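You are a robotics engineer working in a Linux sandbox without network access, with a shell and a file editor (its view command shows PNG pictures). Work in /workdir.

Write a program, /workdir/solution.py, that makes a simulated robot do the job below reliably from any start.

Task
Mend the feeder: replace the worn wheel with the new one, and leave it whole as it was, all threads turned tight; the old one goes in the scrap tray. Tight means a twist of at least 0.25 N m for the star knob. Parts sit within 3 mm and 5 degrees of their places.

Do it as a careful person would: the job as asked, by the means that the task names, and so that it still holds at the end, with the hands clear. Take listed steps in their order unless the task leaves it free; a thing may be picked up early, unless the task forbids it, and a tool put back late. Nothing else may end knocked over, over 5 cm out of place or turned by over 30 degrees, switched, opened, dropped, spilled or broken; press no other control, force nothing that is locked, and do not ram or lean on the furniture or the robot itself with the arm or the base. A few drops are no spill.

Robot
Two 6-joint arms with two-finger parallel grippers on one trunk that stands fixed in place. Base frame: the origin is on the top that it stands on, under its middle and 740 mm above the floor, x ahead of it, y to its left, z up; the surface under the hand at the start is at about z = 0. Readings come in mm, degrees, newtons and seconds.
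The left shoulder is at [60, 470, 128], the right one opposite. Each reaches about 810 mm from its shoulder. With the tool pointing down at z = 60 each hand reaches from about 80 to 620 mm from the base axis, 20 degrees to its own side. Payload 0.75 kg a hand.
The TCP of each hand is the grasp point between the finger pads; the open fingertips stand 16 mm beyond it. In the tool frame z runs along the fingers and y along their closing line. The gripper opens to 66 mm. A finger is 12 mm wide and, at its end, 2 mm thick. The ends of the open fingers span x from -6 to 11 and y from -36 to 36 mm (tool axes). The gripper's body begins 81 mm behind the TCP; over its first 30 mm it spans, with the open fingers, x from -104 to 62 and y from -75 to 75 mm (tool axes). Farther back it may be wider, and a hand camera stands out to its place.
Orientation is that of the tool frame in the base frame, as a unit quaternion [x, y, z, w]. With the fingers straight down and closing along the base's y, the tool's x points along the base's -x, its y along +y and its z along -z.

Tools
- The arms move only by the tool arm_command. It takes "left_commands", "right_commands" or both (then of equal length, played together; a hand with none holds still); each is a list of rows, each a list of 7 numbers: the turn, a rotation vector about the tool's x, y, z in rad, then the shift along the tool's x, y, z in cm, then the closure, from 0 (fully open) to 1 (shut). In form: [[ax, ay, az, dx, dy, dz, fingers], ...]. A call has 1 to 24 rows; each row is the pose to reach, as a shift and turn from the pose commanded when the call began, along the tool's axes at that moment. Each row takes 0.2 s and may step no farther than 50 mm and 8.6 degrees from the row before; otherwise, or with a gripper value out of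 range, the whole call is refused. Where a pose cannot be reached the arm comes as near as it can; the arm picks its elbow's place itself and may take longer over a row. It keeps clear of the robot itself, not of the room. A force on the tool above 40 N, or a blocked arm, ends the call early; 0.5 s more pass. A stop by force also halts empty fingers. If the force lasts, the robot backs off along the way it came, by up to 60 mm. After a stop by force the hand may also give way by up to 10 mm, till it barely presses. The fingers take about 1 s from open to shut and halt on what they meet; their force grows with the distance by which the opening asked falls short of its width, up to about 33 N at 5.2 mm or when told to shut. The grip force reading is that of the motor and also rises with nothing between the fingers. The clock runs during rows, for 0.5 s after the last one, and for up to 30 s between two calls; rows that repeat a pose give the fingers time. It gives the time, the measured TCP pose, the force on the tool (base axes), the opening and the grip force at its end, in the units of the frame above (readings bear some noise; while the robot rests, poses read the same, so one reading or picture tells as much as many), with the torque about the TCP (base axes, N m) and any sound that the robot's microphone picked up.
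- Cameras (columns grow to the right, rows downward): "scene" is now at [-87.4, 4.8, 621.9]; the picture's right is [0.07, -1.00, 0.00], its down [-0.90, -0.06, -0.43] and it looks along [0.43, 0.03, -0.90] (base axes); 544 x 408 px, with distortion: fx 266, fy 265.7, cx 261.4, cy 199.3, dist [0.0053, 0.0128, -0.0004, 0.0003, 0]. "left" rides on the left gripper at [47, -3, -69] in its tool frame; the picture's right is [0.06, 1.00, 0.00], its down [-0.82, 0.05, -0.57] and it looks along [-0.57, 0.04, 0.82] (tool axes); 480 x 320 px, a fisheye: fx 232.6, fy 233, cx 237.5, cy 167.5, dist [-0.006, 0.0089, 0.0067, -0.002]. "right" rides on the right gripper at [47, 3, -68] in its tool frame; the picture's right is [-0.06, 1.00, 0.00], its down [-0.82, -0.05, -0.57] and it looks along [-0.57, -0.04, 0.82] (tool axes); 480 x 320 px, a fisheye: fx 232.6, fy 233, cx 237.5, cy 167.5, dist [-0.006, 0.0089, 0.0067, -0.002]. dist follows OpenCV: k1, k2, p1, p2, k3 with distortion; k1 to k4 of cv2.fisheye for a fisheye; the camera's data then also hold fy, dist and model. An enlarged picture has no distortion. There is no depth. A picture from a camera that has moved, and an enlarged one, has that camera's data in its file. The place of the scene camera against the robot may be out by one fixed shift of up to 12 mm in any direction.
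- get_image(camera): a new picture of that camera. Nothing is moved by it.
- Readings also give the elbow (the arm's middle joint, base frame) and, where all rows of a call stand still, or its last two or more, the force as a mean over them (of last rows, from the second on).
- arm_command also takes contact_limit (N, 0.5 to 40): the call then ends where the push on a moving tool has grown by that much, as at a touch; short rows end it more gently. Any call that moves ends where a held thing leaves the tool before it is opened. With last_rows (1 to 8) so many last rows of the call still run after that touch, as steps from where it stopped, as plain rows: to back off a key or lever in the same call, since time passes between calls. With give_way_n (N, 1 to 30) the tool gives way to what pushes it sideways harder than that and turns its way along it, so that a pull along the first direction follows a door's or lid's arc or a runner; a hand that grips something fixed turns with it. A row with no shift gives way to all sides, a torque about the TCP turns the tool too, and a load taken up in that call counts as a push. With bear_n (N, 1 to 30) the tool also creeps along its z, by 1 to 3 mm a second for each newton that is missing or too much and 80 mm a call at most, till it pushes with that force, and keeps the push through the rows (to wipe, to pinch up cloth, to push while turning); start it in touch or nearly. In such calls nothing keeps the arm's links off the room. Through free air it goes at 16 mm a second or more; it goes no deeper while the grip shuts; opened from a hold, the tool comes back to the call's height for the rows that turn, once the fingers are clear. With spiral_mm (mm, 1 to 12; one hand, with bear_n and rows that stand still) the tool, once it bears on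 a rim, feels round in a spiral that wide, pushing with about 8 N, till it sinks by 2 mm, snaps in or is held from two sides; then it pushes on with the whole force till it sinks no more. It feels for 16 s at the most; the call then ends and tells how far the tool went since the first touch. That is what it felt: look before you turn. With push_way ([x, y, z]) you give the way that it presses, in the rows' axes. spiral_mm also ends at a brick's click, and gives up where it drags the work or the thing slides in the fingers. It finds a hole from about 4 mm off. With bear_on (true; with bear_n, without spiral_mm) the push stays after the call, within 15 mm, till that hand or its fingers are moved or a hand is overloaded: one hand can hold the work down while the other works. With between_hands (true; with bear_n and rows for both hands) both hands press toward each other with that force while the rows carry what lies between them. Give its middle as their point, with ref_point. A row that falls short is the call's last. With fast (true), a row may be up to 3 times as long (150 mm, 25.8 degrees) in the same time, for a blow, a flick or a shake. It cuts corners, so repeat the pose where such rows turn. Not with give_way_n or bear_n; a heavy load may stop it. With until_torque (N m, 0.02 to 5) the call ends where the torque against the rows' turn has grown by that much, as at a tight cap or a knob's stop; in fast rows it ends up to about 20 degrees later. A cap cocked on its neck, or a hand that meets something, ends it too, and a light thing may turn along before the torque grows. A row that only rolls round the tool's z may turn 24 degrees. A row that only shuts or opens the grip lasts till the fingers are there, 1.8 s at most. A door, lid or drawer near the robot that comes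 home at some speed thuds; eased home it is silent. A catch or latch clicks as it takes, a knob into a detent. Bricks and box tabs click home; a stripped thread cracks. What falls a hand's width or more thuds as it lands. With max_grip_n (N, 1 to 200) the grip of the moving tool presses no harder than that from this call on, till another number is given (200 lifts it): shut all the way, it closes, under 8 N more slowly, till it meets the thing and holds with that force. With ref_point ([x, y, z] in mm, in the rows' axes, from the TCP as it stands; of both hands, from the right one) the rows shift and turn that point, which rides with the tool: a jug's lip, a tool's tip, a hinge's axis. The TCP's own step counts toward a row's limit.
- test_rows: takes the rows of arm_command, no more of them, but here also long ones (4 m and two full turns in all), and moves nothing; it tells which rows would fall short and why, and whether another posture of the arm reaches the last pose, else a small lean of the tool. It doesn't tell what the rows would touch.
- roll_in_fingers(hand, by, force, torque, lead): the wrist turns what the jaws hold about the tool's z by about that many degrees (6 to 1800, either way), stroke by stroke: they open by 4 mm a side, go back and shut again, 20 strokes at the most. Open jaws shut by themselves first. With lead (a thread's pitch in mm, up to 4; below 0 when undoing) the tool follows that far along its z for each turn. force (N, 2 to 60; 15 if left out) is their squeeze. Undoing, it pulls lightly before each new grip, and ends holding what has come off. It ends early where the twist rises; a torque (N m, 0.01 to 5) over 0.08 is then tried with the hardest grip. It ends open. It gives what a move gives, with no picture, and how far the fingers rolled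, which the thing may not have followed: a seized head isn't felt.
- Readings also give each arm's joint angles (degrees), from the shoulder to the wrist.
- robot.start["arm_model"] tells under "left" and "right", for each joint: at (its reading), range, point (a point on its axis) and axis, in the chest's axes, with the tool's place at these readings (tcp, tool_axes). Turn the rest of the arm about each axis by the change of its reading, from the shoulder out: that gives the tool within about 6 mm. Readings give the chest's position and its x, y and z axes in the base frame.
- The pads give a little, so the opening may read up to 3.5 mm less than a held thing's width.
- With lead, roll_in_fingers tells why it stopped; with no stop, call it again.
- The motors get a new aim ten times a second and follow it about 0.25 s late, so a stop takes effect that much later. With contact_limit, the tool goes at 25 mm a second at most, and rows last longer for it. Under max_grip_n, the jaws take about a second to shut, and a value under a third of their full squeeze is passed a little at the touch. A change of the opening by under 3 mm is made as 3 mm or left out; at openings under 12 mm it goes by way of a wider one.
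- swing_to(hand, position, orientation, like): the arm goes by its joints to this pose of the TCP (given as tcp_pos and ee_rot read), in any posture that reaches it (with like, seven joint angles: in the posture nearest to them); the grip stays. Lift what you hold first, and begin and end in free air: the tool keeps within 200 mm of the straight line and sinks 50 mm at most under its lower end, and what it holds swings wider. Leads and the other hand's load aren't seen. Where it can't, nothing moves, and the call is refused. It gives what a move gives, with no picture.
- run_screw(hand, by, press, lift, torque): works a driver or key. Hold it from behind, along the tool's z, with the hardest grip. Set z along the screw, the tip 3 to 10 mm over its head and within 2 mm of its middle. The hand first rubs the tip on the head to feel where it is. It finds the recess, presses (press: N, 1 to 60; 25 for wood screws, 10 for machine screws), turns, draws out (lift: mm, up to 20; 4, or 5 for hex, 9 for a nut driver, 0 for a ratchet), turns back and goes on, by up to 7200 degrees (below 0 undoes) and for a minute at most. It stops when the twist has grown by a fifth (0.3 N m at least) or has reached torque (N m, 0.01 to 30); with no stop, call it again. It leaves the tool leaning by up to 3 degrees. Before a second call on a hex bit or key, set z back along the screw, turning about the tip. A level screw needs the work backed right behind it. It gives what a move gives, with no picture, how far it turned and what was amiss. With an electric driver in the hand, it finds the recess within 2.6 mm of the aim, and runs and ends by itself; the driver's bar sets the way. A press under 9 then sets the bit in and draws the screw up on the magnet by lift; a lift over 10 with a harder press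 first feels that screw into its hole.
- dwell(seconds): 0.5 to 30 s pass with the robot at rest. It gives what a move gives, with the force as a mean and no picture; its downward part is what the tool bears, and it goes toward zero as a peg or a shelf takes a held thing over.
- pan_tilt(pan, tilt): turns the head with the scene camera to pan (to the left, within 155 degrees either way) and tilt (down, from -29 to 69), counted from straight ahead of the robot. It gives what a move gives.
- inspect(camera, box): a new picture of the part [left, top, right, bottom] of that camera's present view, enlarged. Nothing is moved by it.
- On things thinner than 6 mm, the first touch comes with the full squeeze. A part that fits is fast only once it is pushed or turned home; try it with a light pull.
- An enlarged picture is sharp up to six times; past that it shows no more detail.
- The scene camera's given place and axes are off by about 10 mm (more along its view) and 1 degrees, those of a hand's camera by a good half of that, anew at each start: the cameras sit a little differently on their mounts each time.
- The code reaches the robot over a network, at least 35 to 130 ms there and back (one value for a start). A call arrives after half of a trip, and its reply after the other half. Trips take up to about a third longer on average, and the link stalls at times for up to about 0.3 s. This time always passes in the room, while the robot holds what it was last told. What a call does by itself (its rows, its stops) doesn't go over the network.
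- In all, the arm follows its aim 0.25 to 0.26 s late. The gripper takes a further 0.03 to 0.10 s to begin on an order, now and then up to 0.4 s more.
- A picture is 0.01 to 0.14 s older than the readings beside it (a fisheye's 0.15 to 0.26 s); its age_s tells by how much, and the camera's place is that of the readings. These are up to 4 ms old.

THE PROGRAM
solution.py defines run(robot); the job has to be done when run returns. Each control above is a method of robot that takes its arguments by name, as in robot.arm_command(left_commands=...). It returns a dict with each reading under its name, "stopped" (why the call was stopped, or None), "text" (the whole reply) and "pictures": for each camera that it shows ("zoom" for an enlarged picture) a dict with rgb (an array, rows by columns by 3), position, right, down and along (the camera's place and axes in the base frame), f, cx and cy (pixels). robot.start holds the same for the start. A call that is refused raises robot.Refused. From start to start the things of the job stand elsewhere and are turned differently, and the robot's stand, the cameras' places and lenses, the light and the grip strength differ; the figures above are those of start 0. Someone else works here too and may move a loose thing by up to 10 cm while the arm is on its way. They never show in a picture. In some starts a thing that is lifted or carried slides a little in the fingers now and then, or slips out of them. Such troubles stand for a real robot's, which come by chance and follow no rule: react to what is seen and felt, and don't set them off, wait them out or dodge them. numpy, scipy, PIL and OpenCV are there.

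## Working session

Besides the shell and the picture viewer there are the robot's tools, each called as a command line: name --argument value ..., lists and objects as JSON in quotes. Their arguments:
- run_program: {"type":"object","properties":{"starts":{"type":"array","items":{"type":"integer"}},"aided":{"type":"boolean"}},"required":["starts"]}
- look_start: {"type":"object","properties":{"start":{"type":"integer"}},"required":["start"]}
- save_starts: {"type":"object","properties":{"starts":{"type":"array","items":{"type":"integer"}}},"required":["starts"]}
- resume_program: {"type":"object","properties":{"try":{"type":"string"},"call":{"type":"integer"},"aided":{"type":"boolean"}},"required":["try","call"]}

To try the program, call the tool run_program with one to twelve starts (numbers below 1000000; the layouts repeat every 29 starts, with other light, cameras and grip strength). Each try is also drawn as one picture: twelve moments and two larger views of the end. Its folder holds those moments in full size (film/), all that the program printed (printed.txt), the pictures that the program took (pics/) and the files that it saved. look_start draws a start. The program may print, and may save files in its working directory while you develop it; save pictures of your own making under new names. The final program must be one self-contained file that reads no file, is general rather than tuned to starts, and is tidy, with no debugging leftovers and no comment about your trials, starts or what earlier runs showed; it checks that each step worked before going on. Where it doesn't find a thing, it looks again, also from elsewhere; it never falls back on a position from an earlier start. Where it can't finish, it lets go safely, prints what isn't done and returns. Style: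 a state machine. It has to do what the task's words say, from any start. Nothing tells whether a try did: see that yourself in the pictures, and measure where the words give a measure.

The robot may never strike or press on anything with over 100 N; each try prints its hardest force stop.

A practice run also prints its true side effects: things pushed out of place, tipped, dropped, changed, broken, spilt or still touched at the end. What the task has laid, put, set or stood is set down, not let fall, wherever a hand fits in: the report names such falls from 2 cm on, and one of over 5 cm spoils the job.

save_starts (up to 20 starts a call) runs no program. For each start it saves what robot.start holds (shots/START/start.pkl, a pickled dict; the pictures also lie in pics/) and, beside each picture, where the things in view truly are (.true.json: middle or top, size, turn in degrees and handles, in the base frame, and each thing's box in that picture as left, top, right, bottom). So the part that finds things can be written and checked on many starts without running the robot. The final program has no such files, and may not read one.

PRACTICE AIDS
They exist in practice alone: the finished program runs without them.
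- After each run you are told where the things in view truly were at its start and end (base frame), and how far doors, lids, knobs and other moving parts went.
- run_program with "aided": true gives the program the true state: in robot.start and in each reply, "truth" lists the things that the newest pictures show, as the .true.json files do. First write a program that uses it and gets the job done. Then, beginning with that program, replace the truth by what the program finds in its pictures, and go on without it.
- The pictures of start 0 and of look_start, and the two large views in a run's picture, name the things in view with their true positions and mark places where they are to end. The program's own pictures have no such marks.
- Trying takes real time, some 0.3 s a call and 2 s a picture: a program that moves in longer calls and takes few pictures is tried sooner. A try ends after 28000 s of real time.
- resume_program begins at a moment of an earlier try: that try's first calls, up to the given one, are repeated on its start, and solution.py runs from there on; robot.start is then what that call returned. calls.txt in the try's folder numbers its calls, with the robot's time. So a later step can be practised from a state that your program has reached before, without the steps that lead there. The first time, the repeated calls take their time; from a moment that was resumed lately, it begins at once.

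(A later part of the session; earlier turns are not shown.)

View /tmp/a.png

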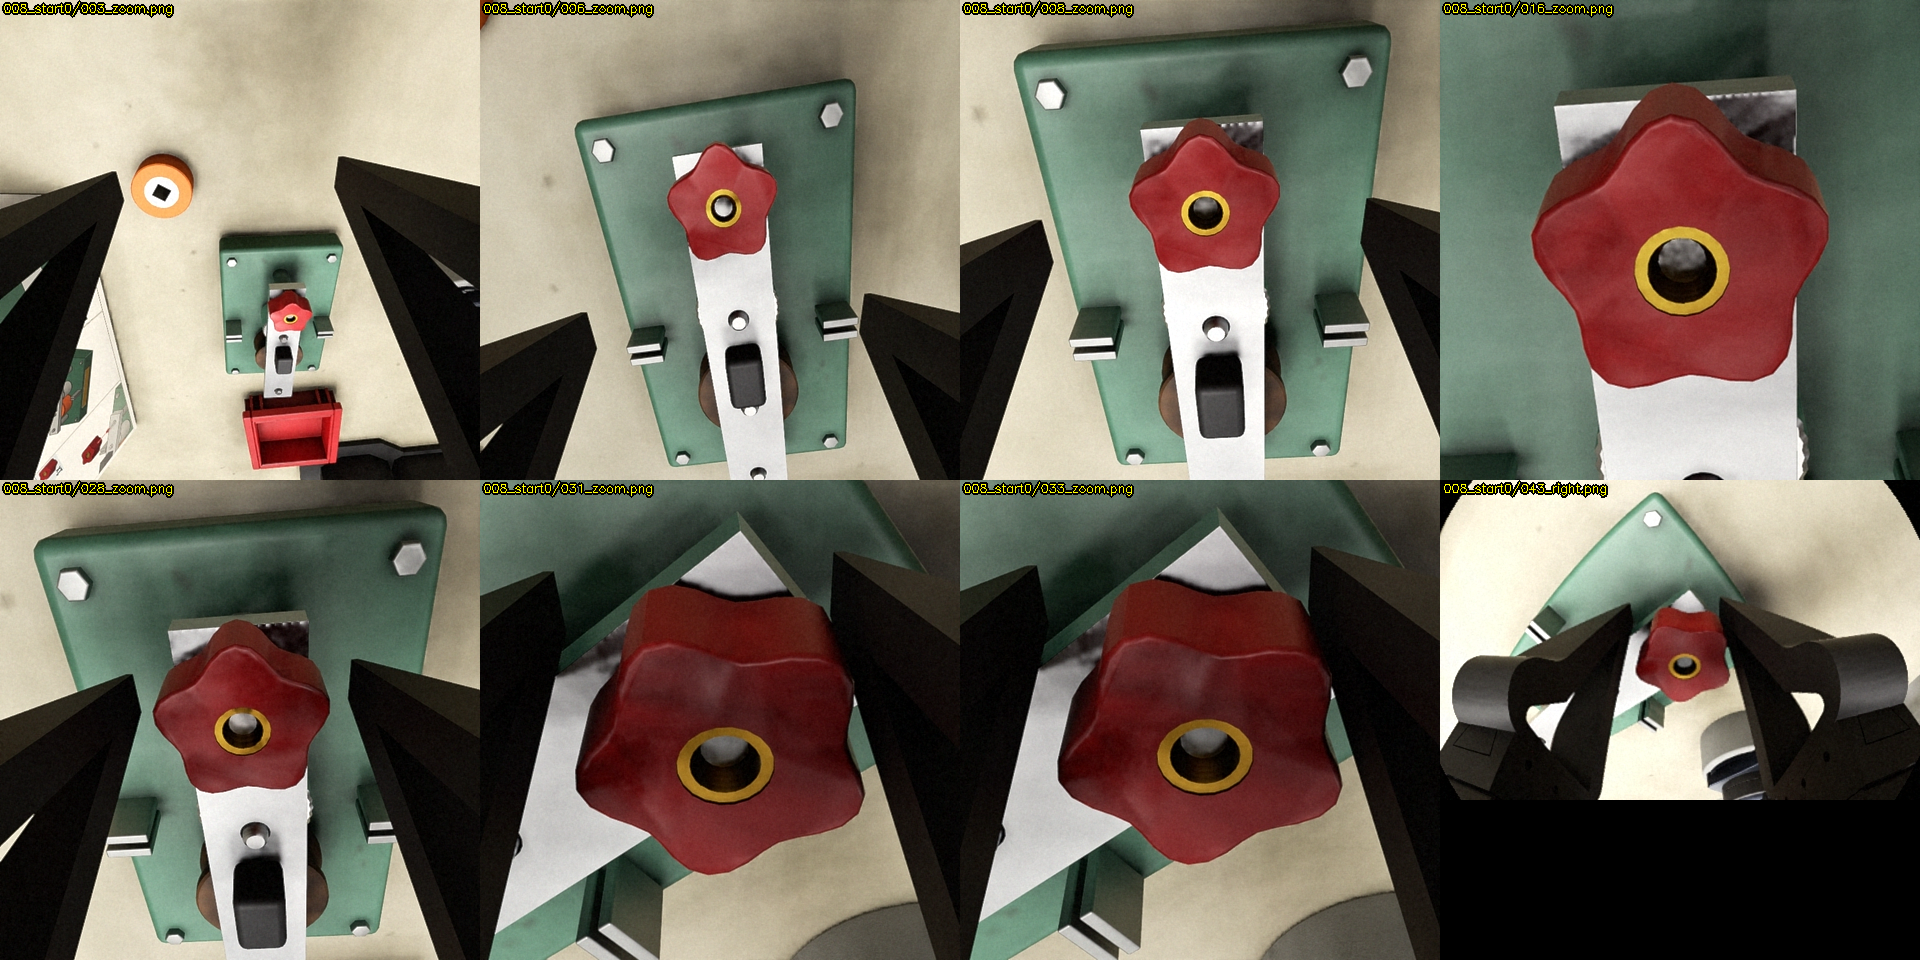

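```bash
cd /workdir && ls -la . src dev runs && cat mk.sh && cat src/a_geometry.py src/b_vision.py
```

```text
.:
total 76
drwxr-xr-x  9 agent agent  4096 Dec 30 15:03 .
drwxr-xr-x 22 root  root   4096 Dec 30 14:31 ..
drwxr-xr-x  2 agent agent  4096 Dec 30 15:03 __pycache__
drwxr-xr-x  2 agent agent  4096 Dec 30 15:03 dev
-rwxr-xr-x  1 agent agent    98 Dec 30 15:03 mk.sh
-rw-r--r--  1 agent agent   618 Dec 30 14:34 mont.py
drwxr-xr-x  2 agent agent  4096 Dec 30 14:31 pics
drwxr-xr-x 12 agent agent  4096 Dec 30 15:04 runs
drwxr-xr-x 31 agent agent  4096 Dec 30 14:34 shots
-rw-r--r--  1 agent agent 31527 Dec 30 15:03 solution.py
drwxr-xr-x  2 agent agent  4096 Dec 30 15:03 src
drwxr-xr-x  3 agent agent  4096 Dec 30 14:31 start0

dev:
total 60
drwxr-xr-x 2 agent agent 4096 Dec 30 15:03 .
drwxr-xr-x 9 agent agent 4096 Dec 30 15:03 ..
-rw-r--r-- 1 agent agent 2227 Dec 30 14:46 ba0.py
-rw-r--r-- 1 agent agent 3341 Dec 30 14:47 base.py
-rw-r--r-- 1 agent agent 1225 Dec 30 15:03 e1.py
-rw-r--r-- 1 agent agent 2512 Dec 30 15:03 exp_common.py
-rw-r--r-- 1 agent agent 3511 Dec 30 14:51 lib.py
-rw-r--r-- 1 agent agent  831 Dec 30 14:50 t1.py
-rw-r--r-- 1 agent agent 2827 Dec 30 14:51 t2.py
-rw-r--r-- 1 agent agent 1057 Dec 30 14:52 t3.py
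-rw-r--r-- 1 agent agent  940 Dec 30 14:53 t4.py
-rw-r--r-- 1 agent agent 2893 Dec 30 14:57 t5.py
-rw-r--r-- 1 agent agent 1340 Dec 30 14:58 t6.py
-rw-r--r-- 1 agent agent  452 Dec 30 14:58 t7.py
-rw-r--r-- 1 agent agent  463 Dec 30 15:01 t8.py

runs:
total 48
drwxr-xr-x 12 agent agent 4096 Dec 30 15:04 .
drwxr-xr-x  9 agent agent 4096 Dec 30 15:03 ..
drwxr-xr-x  4 agent agent 4096 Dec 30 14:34 003_start2
drwxr-xr-x  4 agent agent 4096 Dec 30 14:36 004_start0
drwxr-xr-x  4 agent agent 4096 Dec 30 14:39 005_start7
drwxr-xr-x  4 agent agent 4096 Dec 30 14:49 006_start0
drwxr-xr-x  4 agent agent 4096 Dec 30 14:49 006_start21
drwxr-xr-x  4 agent agent 4096 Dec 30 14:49 006_start24
drwxr-xr-x  4 agent agent 4096 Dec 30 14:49 006_start5
drwxr-xr-x  4 agent agent 4096 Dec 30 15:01 007_start0
drwxr-xr-x  4 agent agent 4096 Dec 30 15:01 007_start24
drwxr-xr-x  4 agent agent 4096 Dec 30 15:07 008_start0

src:
total 44
drwxr-xr-x 2 agent agent  4096 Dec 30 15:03 .
drwxr-xr-x 9 agent agent  4096 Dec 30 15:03 ..
-rw-r--r-- 1 agent agent  1862 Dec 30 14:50 a_geometry.py
-rw-r--r-- 1 agent agent 10582 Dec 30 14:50 b_vision.py
-rw-r--r-- 1 agent agent  4148 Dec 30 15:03 c_models.py
-rw-r--r-- 1 agent agent 11198 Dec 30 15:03 d_arm.py
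#!/bin/bash
cd /workdir; cat src/[a-z]_*.py "$@" > solution.py; python3 -m py_compile solution.py
import cv2
import numpy as np
from scipy.optimize import least_squares
from scipy.spatial import ConvexHull
from scipy.spatial.transform import Rotation

inv = np.linalg.inv
norm = np.linalg.norm
UP = np.array([0.0, 0.0, 1.0])


# ---------------------------------------------------------------- poses (4 x 4, mm)

def rot(vector):
    return Rotation.from_rotvec(vector).as_matrix()


def rotvec(matrix):
    return Rotation.from_matrix(matrix).as_rotvec()


def pose(position=(0, 0, 0), rotation=np.eye(3)):
    T = np.eye(4)
    T[:3, :3], T[:3, 3] = rotation, position
    return T


def flat(x=0.0, y=0.0, z=0.0, yaw=0.0):
    """An upright pose, turned by yaw degrees."""
    return pose((x, y, z), rot(UP * np.radians(yaw)))


def downward(x, y, z, yaw):
    """A tool pose with the fingers down and the camera's side towards yaw."""
    return flat(x, y, z, yaw) @ np.diag([1.0, -1.0, -1.0, 1.0])


def raised(T, height):
    return flat(z=height) @ T


def yaw_of(T):
    return np.degrees(np.arctan2(T[1, 0], T[0, 0]))


def tilt_of(T):
    return np.degrees(np.arccos(min(1.0, abs(T[2, 2]))))


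def wrap(degrees, period=360.0):
    return (degrees + period / 2) % period - period / 2


def carry(T, points):
    return np.asarray(points, float) @ T[:3, :3].T + T[:3, 3]


def gap(A, B):
    """The shift (mm) and turn (rad) from pose A to pose B, along the outer axes."""
    return np.r_[B[:3, 3] - A[:3, 3], rotvec(B[:3, :3] @ A[:3, :3].T)]


def nudged(T, step):
    """The inverse of gap."""
    return pose(T[:3, 3] + step[:3], rot(step[3:]) @ T[:3, :3])


def unit(vectors):
    return vectors / np.maximum(norm(vectors, axis=-1, keepdims=True), 1e-9)


def spread(mm, degrees):
    """A covariance of a pose, from standard deviations (one or three of each)."""
    return np.diag(np.r_[np.ones(3) * mm, np.ones(3) * np.radians(degrees)] ** 2)


# ---------------------------------------------------------------- fitting outlines to pictures

# An edge is known by the colour channel (weights on log R, G, B) that falls from its inside outward.
GREEN, BRIGHT, DARK, RED, WARM, YELLOW, COOL = range(7)
CHANNELS = np.array([[-1, 1, 0], [0.3, 0.15, 0.15], [-0.2, -0.2, -0.2], [0.6, -0.6, 0],
                     [0.5, 0, -0.5], [0, 0.6, -0.6], [-1.5, 0, 1.5]], np.float32)


class Shot:
    """An enlarged (pinhole) picture."""

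    def __init__(self, picture):
        self.rgb = cv2.GaussianBlur(picture["rgb"].astype(np.float32), (0, 0), 0.8)
        self.log = np.log(self.rgb + 14)
        self.f = picture["f"]
        self.centre = np.array([picture["cx"], picture["cy"]])
        self.size = np.array(self.rgb.shape[1::-1])

    def project(self, points):
        return points[..., :2] / np.maximum(points[..., 2:], 1.0) * self.f + self.centre


def sample(image, pixels):
    pixels = pixels.astype(np.float32)
    return cv2.remap(image, pixels[..., 0], pixels[..., 1], cv2.INTER_LINEAR, borderMode=cv2.BORDER_REPLICATE)


def edge_points(points, along, outward, kind, weight=1.0):
    """Rows of an outline: point (3), direction (3), a direction to the outside (3), kind, weight."""
    rows = np.empty((len(points), 11))
    rows[:, :3], rows[:, 3:6], rows[:, 6:9], rows[:, 9], rows[:, 10] = points, along, outward, kind, weight
    return rows


def line(a, b, outward, kind, step=3.0, weight=1.0, trim=0.8):
    a, b = np.array(a, float), np.array(b, float)
    length = norm(b - a)
    s = np.linspace(trim, length - trim, max(2, int(length / step)))[:, None]
    return edge_points(a + unit(b - a) * s, unit(b - a), outward, kind, weight)


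def polygon(corners, z, kind, step=3.0, weight=1.0, trim=0.8):
    """The outline of a level polygon with its corners given anticlockwise."""
    corners = np.c_[corners, np.full(len(corners), z)]
    return np.vstack([line(a, b, unit(np.cross(b - a, UP)), kind, step, weight, trim)
                      for a, b in zip(corners, np.roll(corners, -1, 0))])


def loop(points, z, kind, weight=1.0):
    """The outline of a smooth level curve with its points given anticlockwise."""
    points = np.c_[points, np.full(len(points), z)]
    along = unit(np.roll(points, -1, 0) - np.roll(points, 1, 0))
    return edge_points(points, along, np.cross(along, UP), kind, weight)


def circle(radius, x=0.0, y=0.0, count=32, start=0.0):
    angles = np.radians(start) + np.arange(count) * 2 * np.pi / count
    return np.c_[x + radius * np.cos(angles), y + radius * np.sin(angles)]


def rectangle(half_x, half_y, x=0.0, y=0.0):
    return np.array([[1, 1], [-1, 1], [-1, -1], [1, -1]]) * [half_x, half_y] + [x, y]


def facing(rows, eye):
    """How squarely the wall at each outline point faces the eye (a cosine)."""
    return np.sum(rows[:, 6:9] * unit(eye - rows[:, :3]), 1)


def walled(points, z0, z1, eye, kind, foot_weight=0.5):
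    """The silhouette of an upright prism with a smooth section."""
    top, foot = loop(points, z1, kind), loop(points, z0, kind, foot_weight)
    seen = facing(top, eye)
    rows = [top[seen < 0], foot[seen > 0.05]]
    for i in np.flatnonzero(seen * np.roll(seen, -1) < 0):
        j = (i + 1) % len(points)
        p = points[i] + (points[j] - points[i]) * seen[i] / (seen[i] - seen[j])
        rows.append(line((*p, z0), (*p, z1), top[i, 6:9], kind, trim=2.0))
    return np.vstack(rows)


def rounded_box(low, high, radius, eye, kind, step=4.0, foot_weight=0.3):
    """The silhouette of a box with rounded edges."""
    low, high = np.array(low, float) + radius, np.array(high, float) - radius
    rows = []
    for axis in range(3):
        across = [k for k in range(3) if k != axis]
        for signs in ((1, 1), (1, -1), (-1, 1), (-1, -1)):
            a = low.copy()
            a[across] = np.where(np.array(signs) > 0, high[across], low[across])
            view = (eye - a)[across]
            for side in (1, -1):
                angle = np.arctan2(view[1], view[0]) + side * np.arccos(min(1.0, radius / norm(view)))
                out = np.zeros(3)
                out[across] = np.cos(angle), np.sin(angle)
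                if np.all(out[across] * signs >= 0):
                    b = a.copy()
                    b[axis] = high[axis]
                    weight = foot_weight if axis < 2 and signs[1] < 0 else 1.0
                    rows.append(line(a + radius * out, b + radius * out, out, kind, step, weight))
    return np.vstack(rows)


def solid(points):
    """A convex body, as the planes that bound it."""
    return np.unique(np.round(ConvexHull(points).equations, 6), axis=0)


def prism(corners, z0, z1):
    return solid(np.vstack([np.c_[corners, np.full(len(corners), z)] for z in (z0, z1)]))


def placed(solids, T, margin=0.0):
    return [planes @ inv(T) - [0, 0, 0, margin] for planes in solids]


def hidden(points, solids):
    """Which points a body hides from the origin."""
    hit = np.zeros(len(points), bool)
    for planes in solids:
        slope = points @ planes[:, :3].T
        t = -planes[:, 3] / np.where(np.abs(slope) < 1e-9, 1e-9, slope)
        enter = np.where(slope < 0, t, 0).max(1)
        hit |= enter < np.where(slope >= 0, t, 1).min(1).clip(max=1)
    return hit


def visible_outline(model, T, shot, blockers):
    """The model's outline at pose T (camera frame): points, pixels, outward pixel normals, kinds, weights."""
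    rows = model.outline(inv(T)[:3, 3])
    points = carry(T, rows[:, :3])
    pixels = shot.project(points)
    along = unit(shot.project(points + 0.1 * rows[:, 3:6] @ T[:3, :3].T) - pixels)
    normals = np.c_[along[:, 1], -along[:, 0]]
    side = np.sum(normals * (shot.project(points + 0.1 * rows[:, 6:9] @ T[:3, :3].T) - pixels), 1)
    normals *= np.sign(side)[:, None]
    keep = (points[:, 2] > 20) & np.all((pixels > 5) & (pixels < shot.size - 6), 1)
    beside = points + 1.2 * np.c_[normals, np.zeros(len(normals))]
    keep &= ~hidden(points, placed(model.solids, T, -0.4) + blockers) & ~hidden(beside, blockers)
    return points[keep], pixels[keep], normals[keep], rows[keep, 9].astype(int), rows[keep, 10]


def seek_edges(shot, pixels, normals, kinds, reach):
    """For each outline point: how far outward its edge lies in the picture (pixels), and how clear it is."""
    steps = np.arange(-np.ceil(reach) - 3, np.ceil(reach) + 3.1, 0.5)
    rays = pixels[:, None] + steps[None, :, None] * normals[:, None]
    sideways = normals[:, None, ::-1] * [1, -1]
    rgb = sum(sample(shot.rgb, rays + k * sideways) for k in (-1, 0, 1)) / 3
    level = np.einsum("nmc,nc->nm", np.log(rgb + 14), CHANNELS[kinds])
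    fall = (level[:, :-8] - level[:, 8:])[:, 1:-1]
    slope = norm(rgb[:, 2:] - rgb[:, :-2], axis=2)[:, 3:-3]
    left, mid, right = slope[:, :-2], slope[:, 1:-1], slope[:, 2:]
    at = steps[5:-5]
    clear = np.clip(fall / 0.15, 0, 1) * np.clip(mid / 12, 0, 1) * (mid >= left) * (mid > right)
    best = np.argmax(clear * (mid + 1) ** 0.25 * np.exp(-0.5 * (at / reach) ** 2), 1)
    n = np.arange(len(pixels))
    left, mid, right = left[n, best], mid[n, best], right[n, best]
    finer = 0.25 * (right - left) / np.maximum(2 * mid - left - right, 1e-6)
    return at[best] + np.clip(finer, -0.25, 0.25), clear[n, best]


def best_shift(model, T, shot, blockers, mm):
    """Slide the outline over the picture by up to mm; returns the best score and the pose for it."""
    points, pixels, normals, kinds, _ = visible_outline(model, T, shot, blockers)
    if len(points) < 12:
        return 0.0, T
    every = max(1, len(points) // 150)
    pixels, normals, kinds = pixels[::every], normals[::every], kinds[::every]
    depth = np.median(points[:, 2])
    reach = mm * shot.f / depth
    step = max(1.5, reach / 16)
    grid = np.mgrid[-reach:reach + 1e-6:step, -reach:reach + 1e-6:step].reshape(2, -1).T
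    image = cv2.GaussianBlur(shot.log, (0, 0), step * 0.6)
    at, out = pixels[:, None] + grid, normals[:, None] * (1 + step)
    fall = np.einsum("nmc,nc->nm", sample(image, at - out) - sample(image, at + out), CHANNELS[kinds])
    score = np.clip(fall / 0.25, -0.5, 1).mean(0) * (1 - 0.1 * (norm(grid, axis=1) / reach) ** 2)
    shift = grid[np.argmax(score)] * depth / shot.f
    return score.max(), nudged(T, np.r_[shift, 0, 0, 0, 0])


class Fit:
    """A model's pose in the camera's frame, fitted to the edges in pictures taken from one place."""

    def __init__(self, model, shots, guess, doubt, blockers=(), search=0.0, turns=(0,), reach=4.0):
        self.model, self.shots, self.blockers = model, shots, list(blockers)
        self.T, self.cov, self.share, self.count = guess, doubt, 0.0, 0
        if search:
            tried = [best_shift(model, guess @ flat(yaw=turn), shots[0], self.blockers, search) + (turn,)
                     for turn in turns]
            _, self.T, turn = max(tried, key=lambda t: t[0])
            guess = guess @ flat(yaw=turn)
        for mm in np.r_[np.geomspace(reach, 0.6, 6), 0.5, 0.5]:
            if not self.refine(guess, inv(doubt), mm):
                break

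    def refine(self, guess, prior, mm):
        rows, offsets, weights, scales = [], [], [], []
        for shot in self.shots:
            points, pixels, normals, kinds, weight = visible_outline(self.model, self.T, shot, self.blockers)
            if len(points) == 0:
                continue
            reach = max(2.0, mm * shot.f / np.median(points[:, 2]))
            offset, clear = seek_edges(shot, pixels, normals, kinds, reach)
            pull = np.c_[normals, -np.sum(normals * points[:, :2], 1) / points[:, 2]] * shot.f / points[:, 2:]
            rows.append(np.c_[pull, np.cross(points - self.T[:3, 3], pull)])
            offsets.append(offset)
            weights.append(np.c_[weight, clear])
            scales.append(np.full(len(points), reach / 3))
        if sum(map(len, rows)) < 12:
            self.share, self.count = 0.0, 0
            return False
        J, offset, scale = np.vstack(rows), np.concatenate(offsets), np.concatenate(scales)
        weight, clear = np.vstack(weights).T
        step = np.zeros(6)
        for _ in range(5):
            w = weight * clear / (1 + ((offset - J @ step) / scale) ** 2) ** 2 / (2 * scale) ** 2
            self.cov = inv(J.T @ (J * w[:, None]) + prior)
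            step = self.cov @ (J.T @ (w * offset) + prior @ gap(self.T, guess))
        self.T = nudged(self.T, step)
        met = (np.abs(offset - J @ step) < 1.3) & (clear > 0.25)
        self.share, self.count = np.average(met, weights=weight), int(met.sum())
        return True
```

```bash
cd /workdir && cat src/c_models.py src/d_arm.py
```

```text
# ---------------------------------------------------------------- the things (mm, origin under them)

POST_X, SHAFT_X, IDLER_X, STUD_X = -74.1, -28.1, 19.0, 68.0
PLATE_SEAT, WHEEL_SEAT, KNOB_SEAT, PIN_TOP, STUD_TOP = 60.0, 34.0, 67.0, 70.2, 83.0
G = dict(k0=3.0, kz=19.25, kr=16.87, ka=1.95, kb=5.94, kh=4.25, wr=26.0, wz=24.0, w0=0.0, hub=14.5, sq=7.5,
         ux=-4.5, ul=12.35, uw=7.85, uz=17.95, ph=4.62, hz=24.0)


class Feeder:
    """The base with its bolts and strap guides; x points to the stud."""

    guides = [rectangle(1.75, 8.05, x, y) for x in (-3.45, 3.45) for y in (-48.4, 48.4)]
    marks = np.vstack([polygon(circle(4.5, x, y, 6), 32.4, BRIGHT, 2.0, trim=1.3) for x, y in rectangle(88.1, 48.1)]
                      + [polygon(guide, 50.75, BRIGHT, 3.0, 0.5) for guide in guides])
    solids = [prism(guide, 29, 50.75) for guide in guides] + [
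        prism(circle(9, POST_X, count=8), 29, 60), prism(circle(8, STUD_X, count=8), 29, 60),
        prism(circle(4.5, STUD_X, count=8), 60, STUD_TOP), prism(circle(18, IDLER_X, count=12), 29, 58)]
    bounds = np.vstack([np.c_[rectangle(100, 60), np.full(4, z)] for z in (0, 30)])

    def outline(self, eye):
        return np.vstack([rounded_box((-100, -60, 0), (100, 60, 29.3), 5.0, eye, GREEN), self.marks])


class Knob:
    name = "star knob"
    solids = [prism(circle(14.5, count=10), 3, 19)]
    hull = [prism(circle(19.5, count=12), 0, 19.5)]
    bounds = np.vstack([np.c_[circle(20, count=8), np.full(8, z)] for z in (0, 20)])

    def outline(self, eye):
        angles = np.arange(80) * np.pi / 40
        star = circle(1.0, count=80) * (G['kr'] + G['ka'] * np.cos(5 * angles))[:, None]
        return np.vstack([walled(star, G['k0'], G['kz'], eye, RED), loop(circle(G['kb'], count=24), G['kz'], YELLOW),
                          loop(circle(G['kh'], count=24), G['kz'], DARK)])


class Plate:
    """The bridge plate; its frame lies over the feeder's when it is fitted."""

    name = "bridge plate"
    solids = [prism(rectangle(86, 16, -2), 0, 7), prism(rectangle(11.5, 7, -4.5), 7, 24)]
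    hull = [solids[0], prism(rectangle(12.5, 8, -4.5), 7, 25)]
    bounds = np.vstack([np.c_[rectangle(86, 16, -2), np.full(4, z)] for z in (0, 25)])

    def outline(self, eye):
        top = polygon(rectangle(86, 16.05, -2), 7, BRIGHT, 3.0)
        holes = [loop(circle(G['ph'], x, count=16), 7, DARK) for x in (POST_X, SHAFT_X, IDLER_X, STUD_X)]
        grip = rounded_box((G['ux'] - G['ul'], -G['uw'], 0), (G['ux'] + G['ul'], G['uw'], 7 + G['uz']), 3.0, eye, DARK, 1.5)
        return np.vstack([top, *holes, grip[grip[:, 2] > 9]])


class Wheel:
    name = "new wheel"
    solids = [prism(circle(25.5, count=16), 0, 24)]
    hull = [prism(circle(26.5, count=16), 0, 24)]
    bounds = np.vstack([np.c_[circle(28, count=8), np.full(8, z)] for z in (0, 24)])

    def outline(self, eye):
        return np.vstack([walled(circle(G['wr'], count=72), G['w0'], G['wz'], eye, WARM),
                          loop(circle(G['hub'], count=40), G['hz'], COOL),
                          polygon(rectangle(G['sq'], G['sq']), G['hz'], DARK, 1.3)])


class Fingers:
    """The two fingers at a given opening, in the tool's frame."""

    solids = []

    def __init__(self, opening):
        self.half = opening / 2

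    def outline(self, eye):
        rows = []
        for side in (1, -1):
            near, far = np.array([8.6, side * (self.half + 0.1), 16.0]), np.array([-1.5, side * self.half, 15.6])
            rows += [line(near, near + (5.3, side * 16.1, -31), (1, 0, 0), DARK, 1.5),
                     line(near, far, (0, -side, 0), DARK, 0.7),
                     line(far, far + (-15.6, side * 4.5, -41), (0, -side, 0), DARK, 1.5)]
        return np.vstack(rows)

    def hull(self):
        finger = np.array([[8.6, 0, 16], [8.6, 1, 16], [-1.5, 0, 16], [-1.5, 1, 16], [19, 31, -44], [19, 4, -44],
                           [-24, 31, -44], [-24, 4, -44]])
        mount = np.array([[x, y, z] for x in (-30, 29) for y in (12, 90) for z in (-36, -62)])
        return [solid((body + (0, self.half, 0)) * (1, side, 1)) for body in (finger, mount) for side in (1, -1)]


# ---------------------------------------------------------------- cameras

class Lens:
    """Asks a camera for enlarged pictures of chosen points."""

    def __init__(self, robot, name):
        picture = robot.start["pictures"][name]
        self.robot, self.name = robot, name
        self.size = np.array(picture["rgb"].shape[1::-1])
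        self.K = np.array([[picture["f"], 0, picture["cx"]], [0, picture.get("fy", picture["f"]), picture["cy"]], [0, 0, 1]])
        self.dist = np.array(picture.get("dist", np.zeros(4)), float)
        self.undo = (cv2.fisheye if picture.get("model") == "fisheye" else cv2).undistortPoints

    def rays(self, pixels):
        return self.undo(np.array(pixels, float).reshape(-1, 1, 2), self.K, self.dist).reshape(-1, 2)

    def shoot(self, points, margin=8.0):
        """An enlarged picture round these points (camera frame), with a margin in mm."""
        depth = np.maximum(points[:, 2:], 20.0)
        rays = points[:, :2] / depth
        low = np.maximum((rays - margin / depth).min(0), (-1.25, -1.7))
        high = np.maximum(np.minimum((rays + margin / depth).max(0), (1.25, 0.9)), low + 0.1)
        middle, half = (low + high) / 2, max(high - low) / 2

        def misfit(box):
            corners = self.rays([(u, v) for u in np.linspace(box[0], box[2], 5) for v in np.linspace(box[1], box[3], 5)])
            a, b = corners.min(0), corners.max(0)
            return [*((a + b) / 2 - middle), (b - a)[0] / 2 - half, 0.02 * ((b - a)[1] - half)]

        bounds = np.r_[0, 0, 24, 12], np.r_[self.size - (24, 12), self.size]
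        centre = np.arctan(middle) * self.K[0, 0] + self.K[:2, 2]
        box = np.clip(np.r_[centre - 20, centre + 20], bounds[0] + 1, bounds[1] - 1)
        box = np.round(least_squares(misfit, box, bounds=bounds, max_nfev=30).x).astype(int)
        box[2:] = np.maximum(box[2:], box[:2] + (24, 12))
        picture = self.robot.inspect(camera=self.name, box=box.tolist())["pictures"]["zoom"]
        return Shot(picture)


def camera_pose(picture):
    axes = np.column_stack([picture["right"], picture["down"], picture["along"]])
    return pose(picture["position"], Rotation.from_matrix(axes).as_matrix())


# ---------------------------------------------------------------- an arm

FULL_OPENING = 66.0
JOINTS = [0, 1, 3, 4, 5, 6]
DEAD_BAND = np.radians([0.3, 0.7, 0.55, 0.22, 0.25, 0.4])


class Arm:
    """One arm with its gripper and camera. Poses are true ones: the readings as corrected by pictures."""

    def __init__(self, robot, side):
        self.robot, self.side = robot, side
        model, chest = robot.start["arm_model"][side], robot.start["chest position"]
        self.at, self.limits = np.radians(model["at"])[JOINTS], np.radians(model["range"])[JOINTS]
        self.points, self.axes = np.array(model["point"])[JOINTS] + chest, unit(np.array(model["axis"])[JOINTS])
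        self.home = pose(np.add(model["tcp"], chest), Rotation.from_matrix(np.transpose(model["tool_axes"])).as_matrix())
        self.shoulder = self.points[1]
        self.lens = Lens(robot, side)
        self.closure = 0.0
        self.sag = np.radians([0, -1.1, -0.5, 0, 0, 0])
        # What separates the true pose from the read one: joint zeros, the base's place, a local rest.
        self.error = np.zeros(16)
        self.doubt = np.diag(np.r_[np.radians([0.8, 0.8, 0.8, 2.5, 2.5, 3.5]), 15, 15, 4, np.radians(1.5), np.zeros(6)] ** 2)
        self.read = None
        self.note(robot.start)
        self.forget_aim()
        self.mount = inv(self.read) @ camera_pose(robot.start["pictures"][side])

    # -- kinematics

    def forward(self, q):
        T, axes, points = np.eye(4), [], []
        for axis, point, angle in zip(self.axes, self.points, q - self.at):
            axes.append(T[:3, :3] @ axis)
            points.append(carry(T, point))
            R = rot(axis * angle)
            T = T @ pose(point - R @ point, R)
        T = T @ self.home
        return T, np.vstack([np.cross(axes, T[:3, 3] - np.array(points)).T, np.transpose(axes)])

    def inverse(self, T, q):
        for _ in range(25):
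            reached, jacobian = self.forward(q)
            miss = gap(reached, T)
            if norm(miss * LEVER) < 0.01:
                break
            weighted = jacobian * LEVER[:, None]
            step = np.linalg.solve(weighted.T @ weighted + 4 * np.eye(6), weighted.T @ (miss * LEVER))
            q = q + step * min(1.0, 0.4 / np.abs(step).max())
        return q

    # -- readings and their correction

    def note(self, reply):
        read = pose(reply[self.side + "_tcp_pos"], Rotation.from_quat(reply[self.side + "_ee_rot"]).as_matrix())
        if self.read is not None:
            travel = norm(gap(self.read, read)[:3])
            self.doubt[10:, 10:] += spread(0.1, 0.03) * (travel + 1)
        self.read, self.reply = read, reply
        self.q = self.inverse(read, np.radians(reply[self.side + "_joint angles"])[JOINTS])
        self.opening = reply[self.side + "_finger_gap"]
        self.force = np.array(reply[self.side + "_force"])

    def error_terms(self, q):
        T, jacobian = self.forward(q)
        base = np.c_[np.eye(6)[:, :3], np.r_[np.cross(UP, T[:3, 3] - (200, 0, 0)), UP]]
        return np.c_[jacobian, base, np.eye(6)]

    @property
    def tool(self):
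        return nudged(self.read, self.error_terms(self.q) @ self.error)

    @property
    def camera(self):
        return self.tool @ self.mount

    def lever_terms(self, point):
        """How the error terms show at a point that rides with the tool."""
        shift = np.eye(6)
        shift[:3, 3:] = np.cross(point - self.tool[:3, 3], np.eye(3))
        return shift @ self.error_terms(self.q)

    def doubt_in_view(self, T):
        """The covariance, in the camera's frame, of a thing known to stand at T."""
        H = np.kron(np.eye(2), self.camera[:3, :3].T) @ self.lever_terms(T[:3, 3])
        return H @ self.doubt @ H.T

    def correct(self, fit, known, axes=slice(None)):
        """Learn from a thing that the fit shows and that is known to stand at a pose, along these axes."""
        for _ in range(2):
            turn = np.kron(np.eye(2), self.camera[:3, :3])
            seen = self.camera @ fit.T
            H = self.lever_terms(seen[:3, 3])[axes]
            noise = (turn @ fit.cov @ turn.T)[axes][:, axes]
            gain = self.doubt @ H.T @ inv(H @ self.doubt @ H.T + noise)
            if _ == 0:
                before = self.error.copy()
            self.error = before + gain @ (gap(seen, known)[axes] + H @ (self.error - before))
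        self.doubt = self.doubt - gain @ H @ self.doubt

    def joints_for(self, T):
        """The joint readings at which the tool truly stands at T."""
        q = self.inverse(T, self.q)
        for _ in range(2):
            step = self.error_terms(q) @ self.error
            q = self.inverse(pose(T[:3, 3] - step[:3], rot(-step[3:]) @ T[:3, :3]), q)
        return q

    def forget_aim(self):
        """After a call that moved the commanded pose by itself, take it to lie amid the joints' play."""
        self.aim = self.forward(self.q + self.sag)[0]

    # -- motion

    def play(self, aims, closure=None, **options):
        """Command a list of poses, one a row. Returns why the call was stopped, if it was."""
        self.closure = self.closure if closure is None else closure
        rows = []
        for aim in aims:
            step = inv(self.aim) @ aim
            rows.append([*map(float, rotvec(step[:3, :3])), *map(float, step[:3, 3] / 10), float(self.closure)])
        reply = self.robot.arm_command(**{self.side + "_commands": rows}, **options)
        self.note(reply)
        self.aim = aims[-1]
        if reply["stopped"]:
            self.forget_aim()
        return reply["stopped"]

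    def aim_for(self, q, start=None, share=1.0):
        """The command that brings the joints to q, allowing for their sag and friction."""
        way = q - (self.q if start is None else start)
        return self.forward(q + self.sag + share * DEAD_BAND * np.clip(way / np.radians(0.15), -1, 1))[0]

    def learn_sag(self, before):
        moved = self.q - before
        lag = self.inverse(self.aim, self.q) - self.q
        sure = np.abs(moved) > np.radians(0.4)
        self.sag[sure] += 0.6 * (lag - DEAD_BAND * np.sign(moved) - self.sag)[sure]

    def move(self, goal, step=25.0, **options):
        """Go to a pose in a straight line, by rows of at most step mm."""
        start, q0, q1 = self.tool, self.q, self.joints_for(goal)
        a, b = self.forward(q0)[0], self.forward(q1)[0]
        way = gap(a, b)
        count = int(np.ceil(max(norm(way[:3]) / step, np.degrees(norm(way[3:])) / 7, 1)))
        aims, q = [], q0
        for k in range(1, count + 1):
            last, q = q, self.inverse(nudged(a, way * k / count), q)
            aims.append(self.aim_for(q, last))
        aims = bridged([self.aim] + aims) + aims[-1:]
        for first in range(0, len(aims), 24):
            stopped = self.play(aims[first:first + 24], **options)
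            if stopped:
                return stopped
        self.learn_sag(q0)

    def miss(self, goal, held=np.eye(4)):
        """What is left to go for a frame that rides with the tool (mm and degrees)."""
        return gap(self.tool @ held, goal) * (1, 1, 1, 57.3, 57.3, 57.3)

    def settle(self, goal, tolerance, held=np.eye(4), tries=10):
        """Close in on a pose, against the joints' friction, till each axis is within its tolerance."""
        for _ in range(tries):
            if norm(self.miss(goal, held) / tolerance) < 1:
                return True
            before = self.q
            need = self.joints_for(goal @ inv(held)) - before
            lag = self.inverse(self.aim, before) - before
            effect = norm(self.forward(before)[1] * (np.r_[1, 1, 1, 57.3, 57.3, 57.3] / tolerance)[:, None], axis=0)
            active = np.abs(need) * effect > 0.3
            edge = self.sag + 0.7 * DEAD_BAND * np.sign(need)
            lag = np.where((edge - lag) * need > 0, edge, lag) * active + lag * ~active
            aim = self.forward(before + lag + 0.8 * need * active)[0]
            if self.play(bridged([self.aim, aim]) + [aim]):
                return False
            self.learn_sag(before)
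        return norm(self.miss(goal, held) / tolerance) < 1

    def grip(self, opening, **options):
        """Set the fingers' opening (0 shuts them) and wait for them."""
        self.play([self.aim] * 6, float(np.clip(1 - opening / FULL_OPENING, 0, 1)), **options)

    # -- seeing

    def shoot(self, points, margin=8.0):
        return self.lens.shoot(carry(inv(self.camera), points), margin)

    def blockers(self):
        return placed(Fingers(self.opening).hull(), inv(self.mount), 1.0)


LEVER = np.array([1, 1, 1, 200, 200, 200])


def bridged(aims):
    """The poses after the first, with more in between where a step is too long for one row."""
    rows = []
    for a, b in zip(aims, aims[1:]):
        way = gap(a, b)
        count = int(np.ceil(max(norm(way[:3]) / 48, np.degrees(norm(way[3:])) / 8.3, 1)))
        rows += [nudged(a, way * k / count) for k in range(1, count + 1)]
    return rows
```

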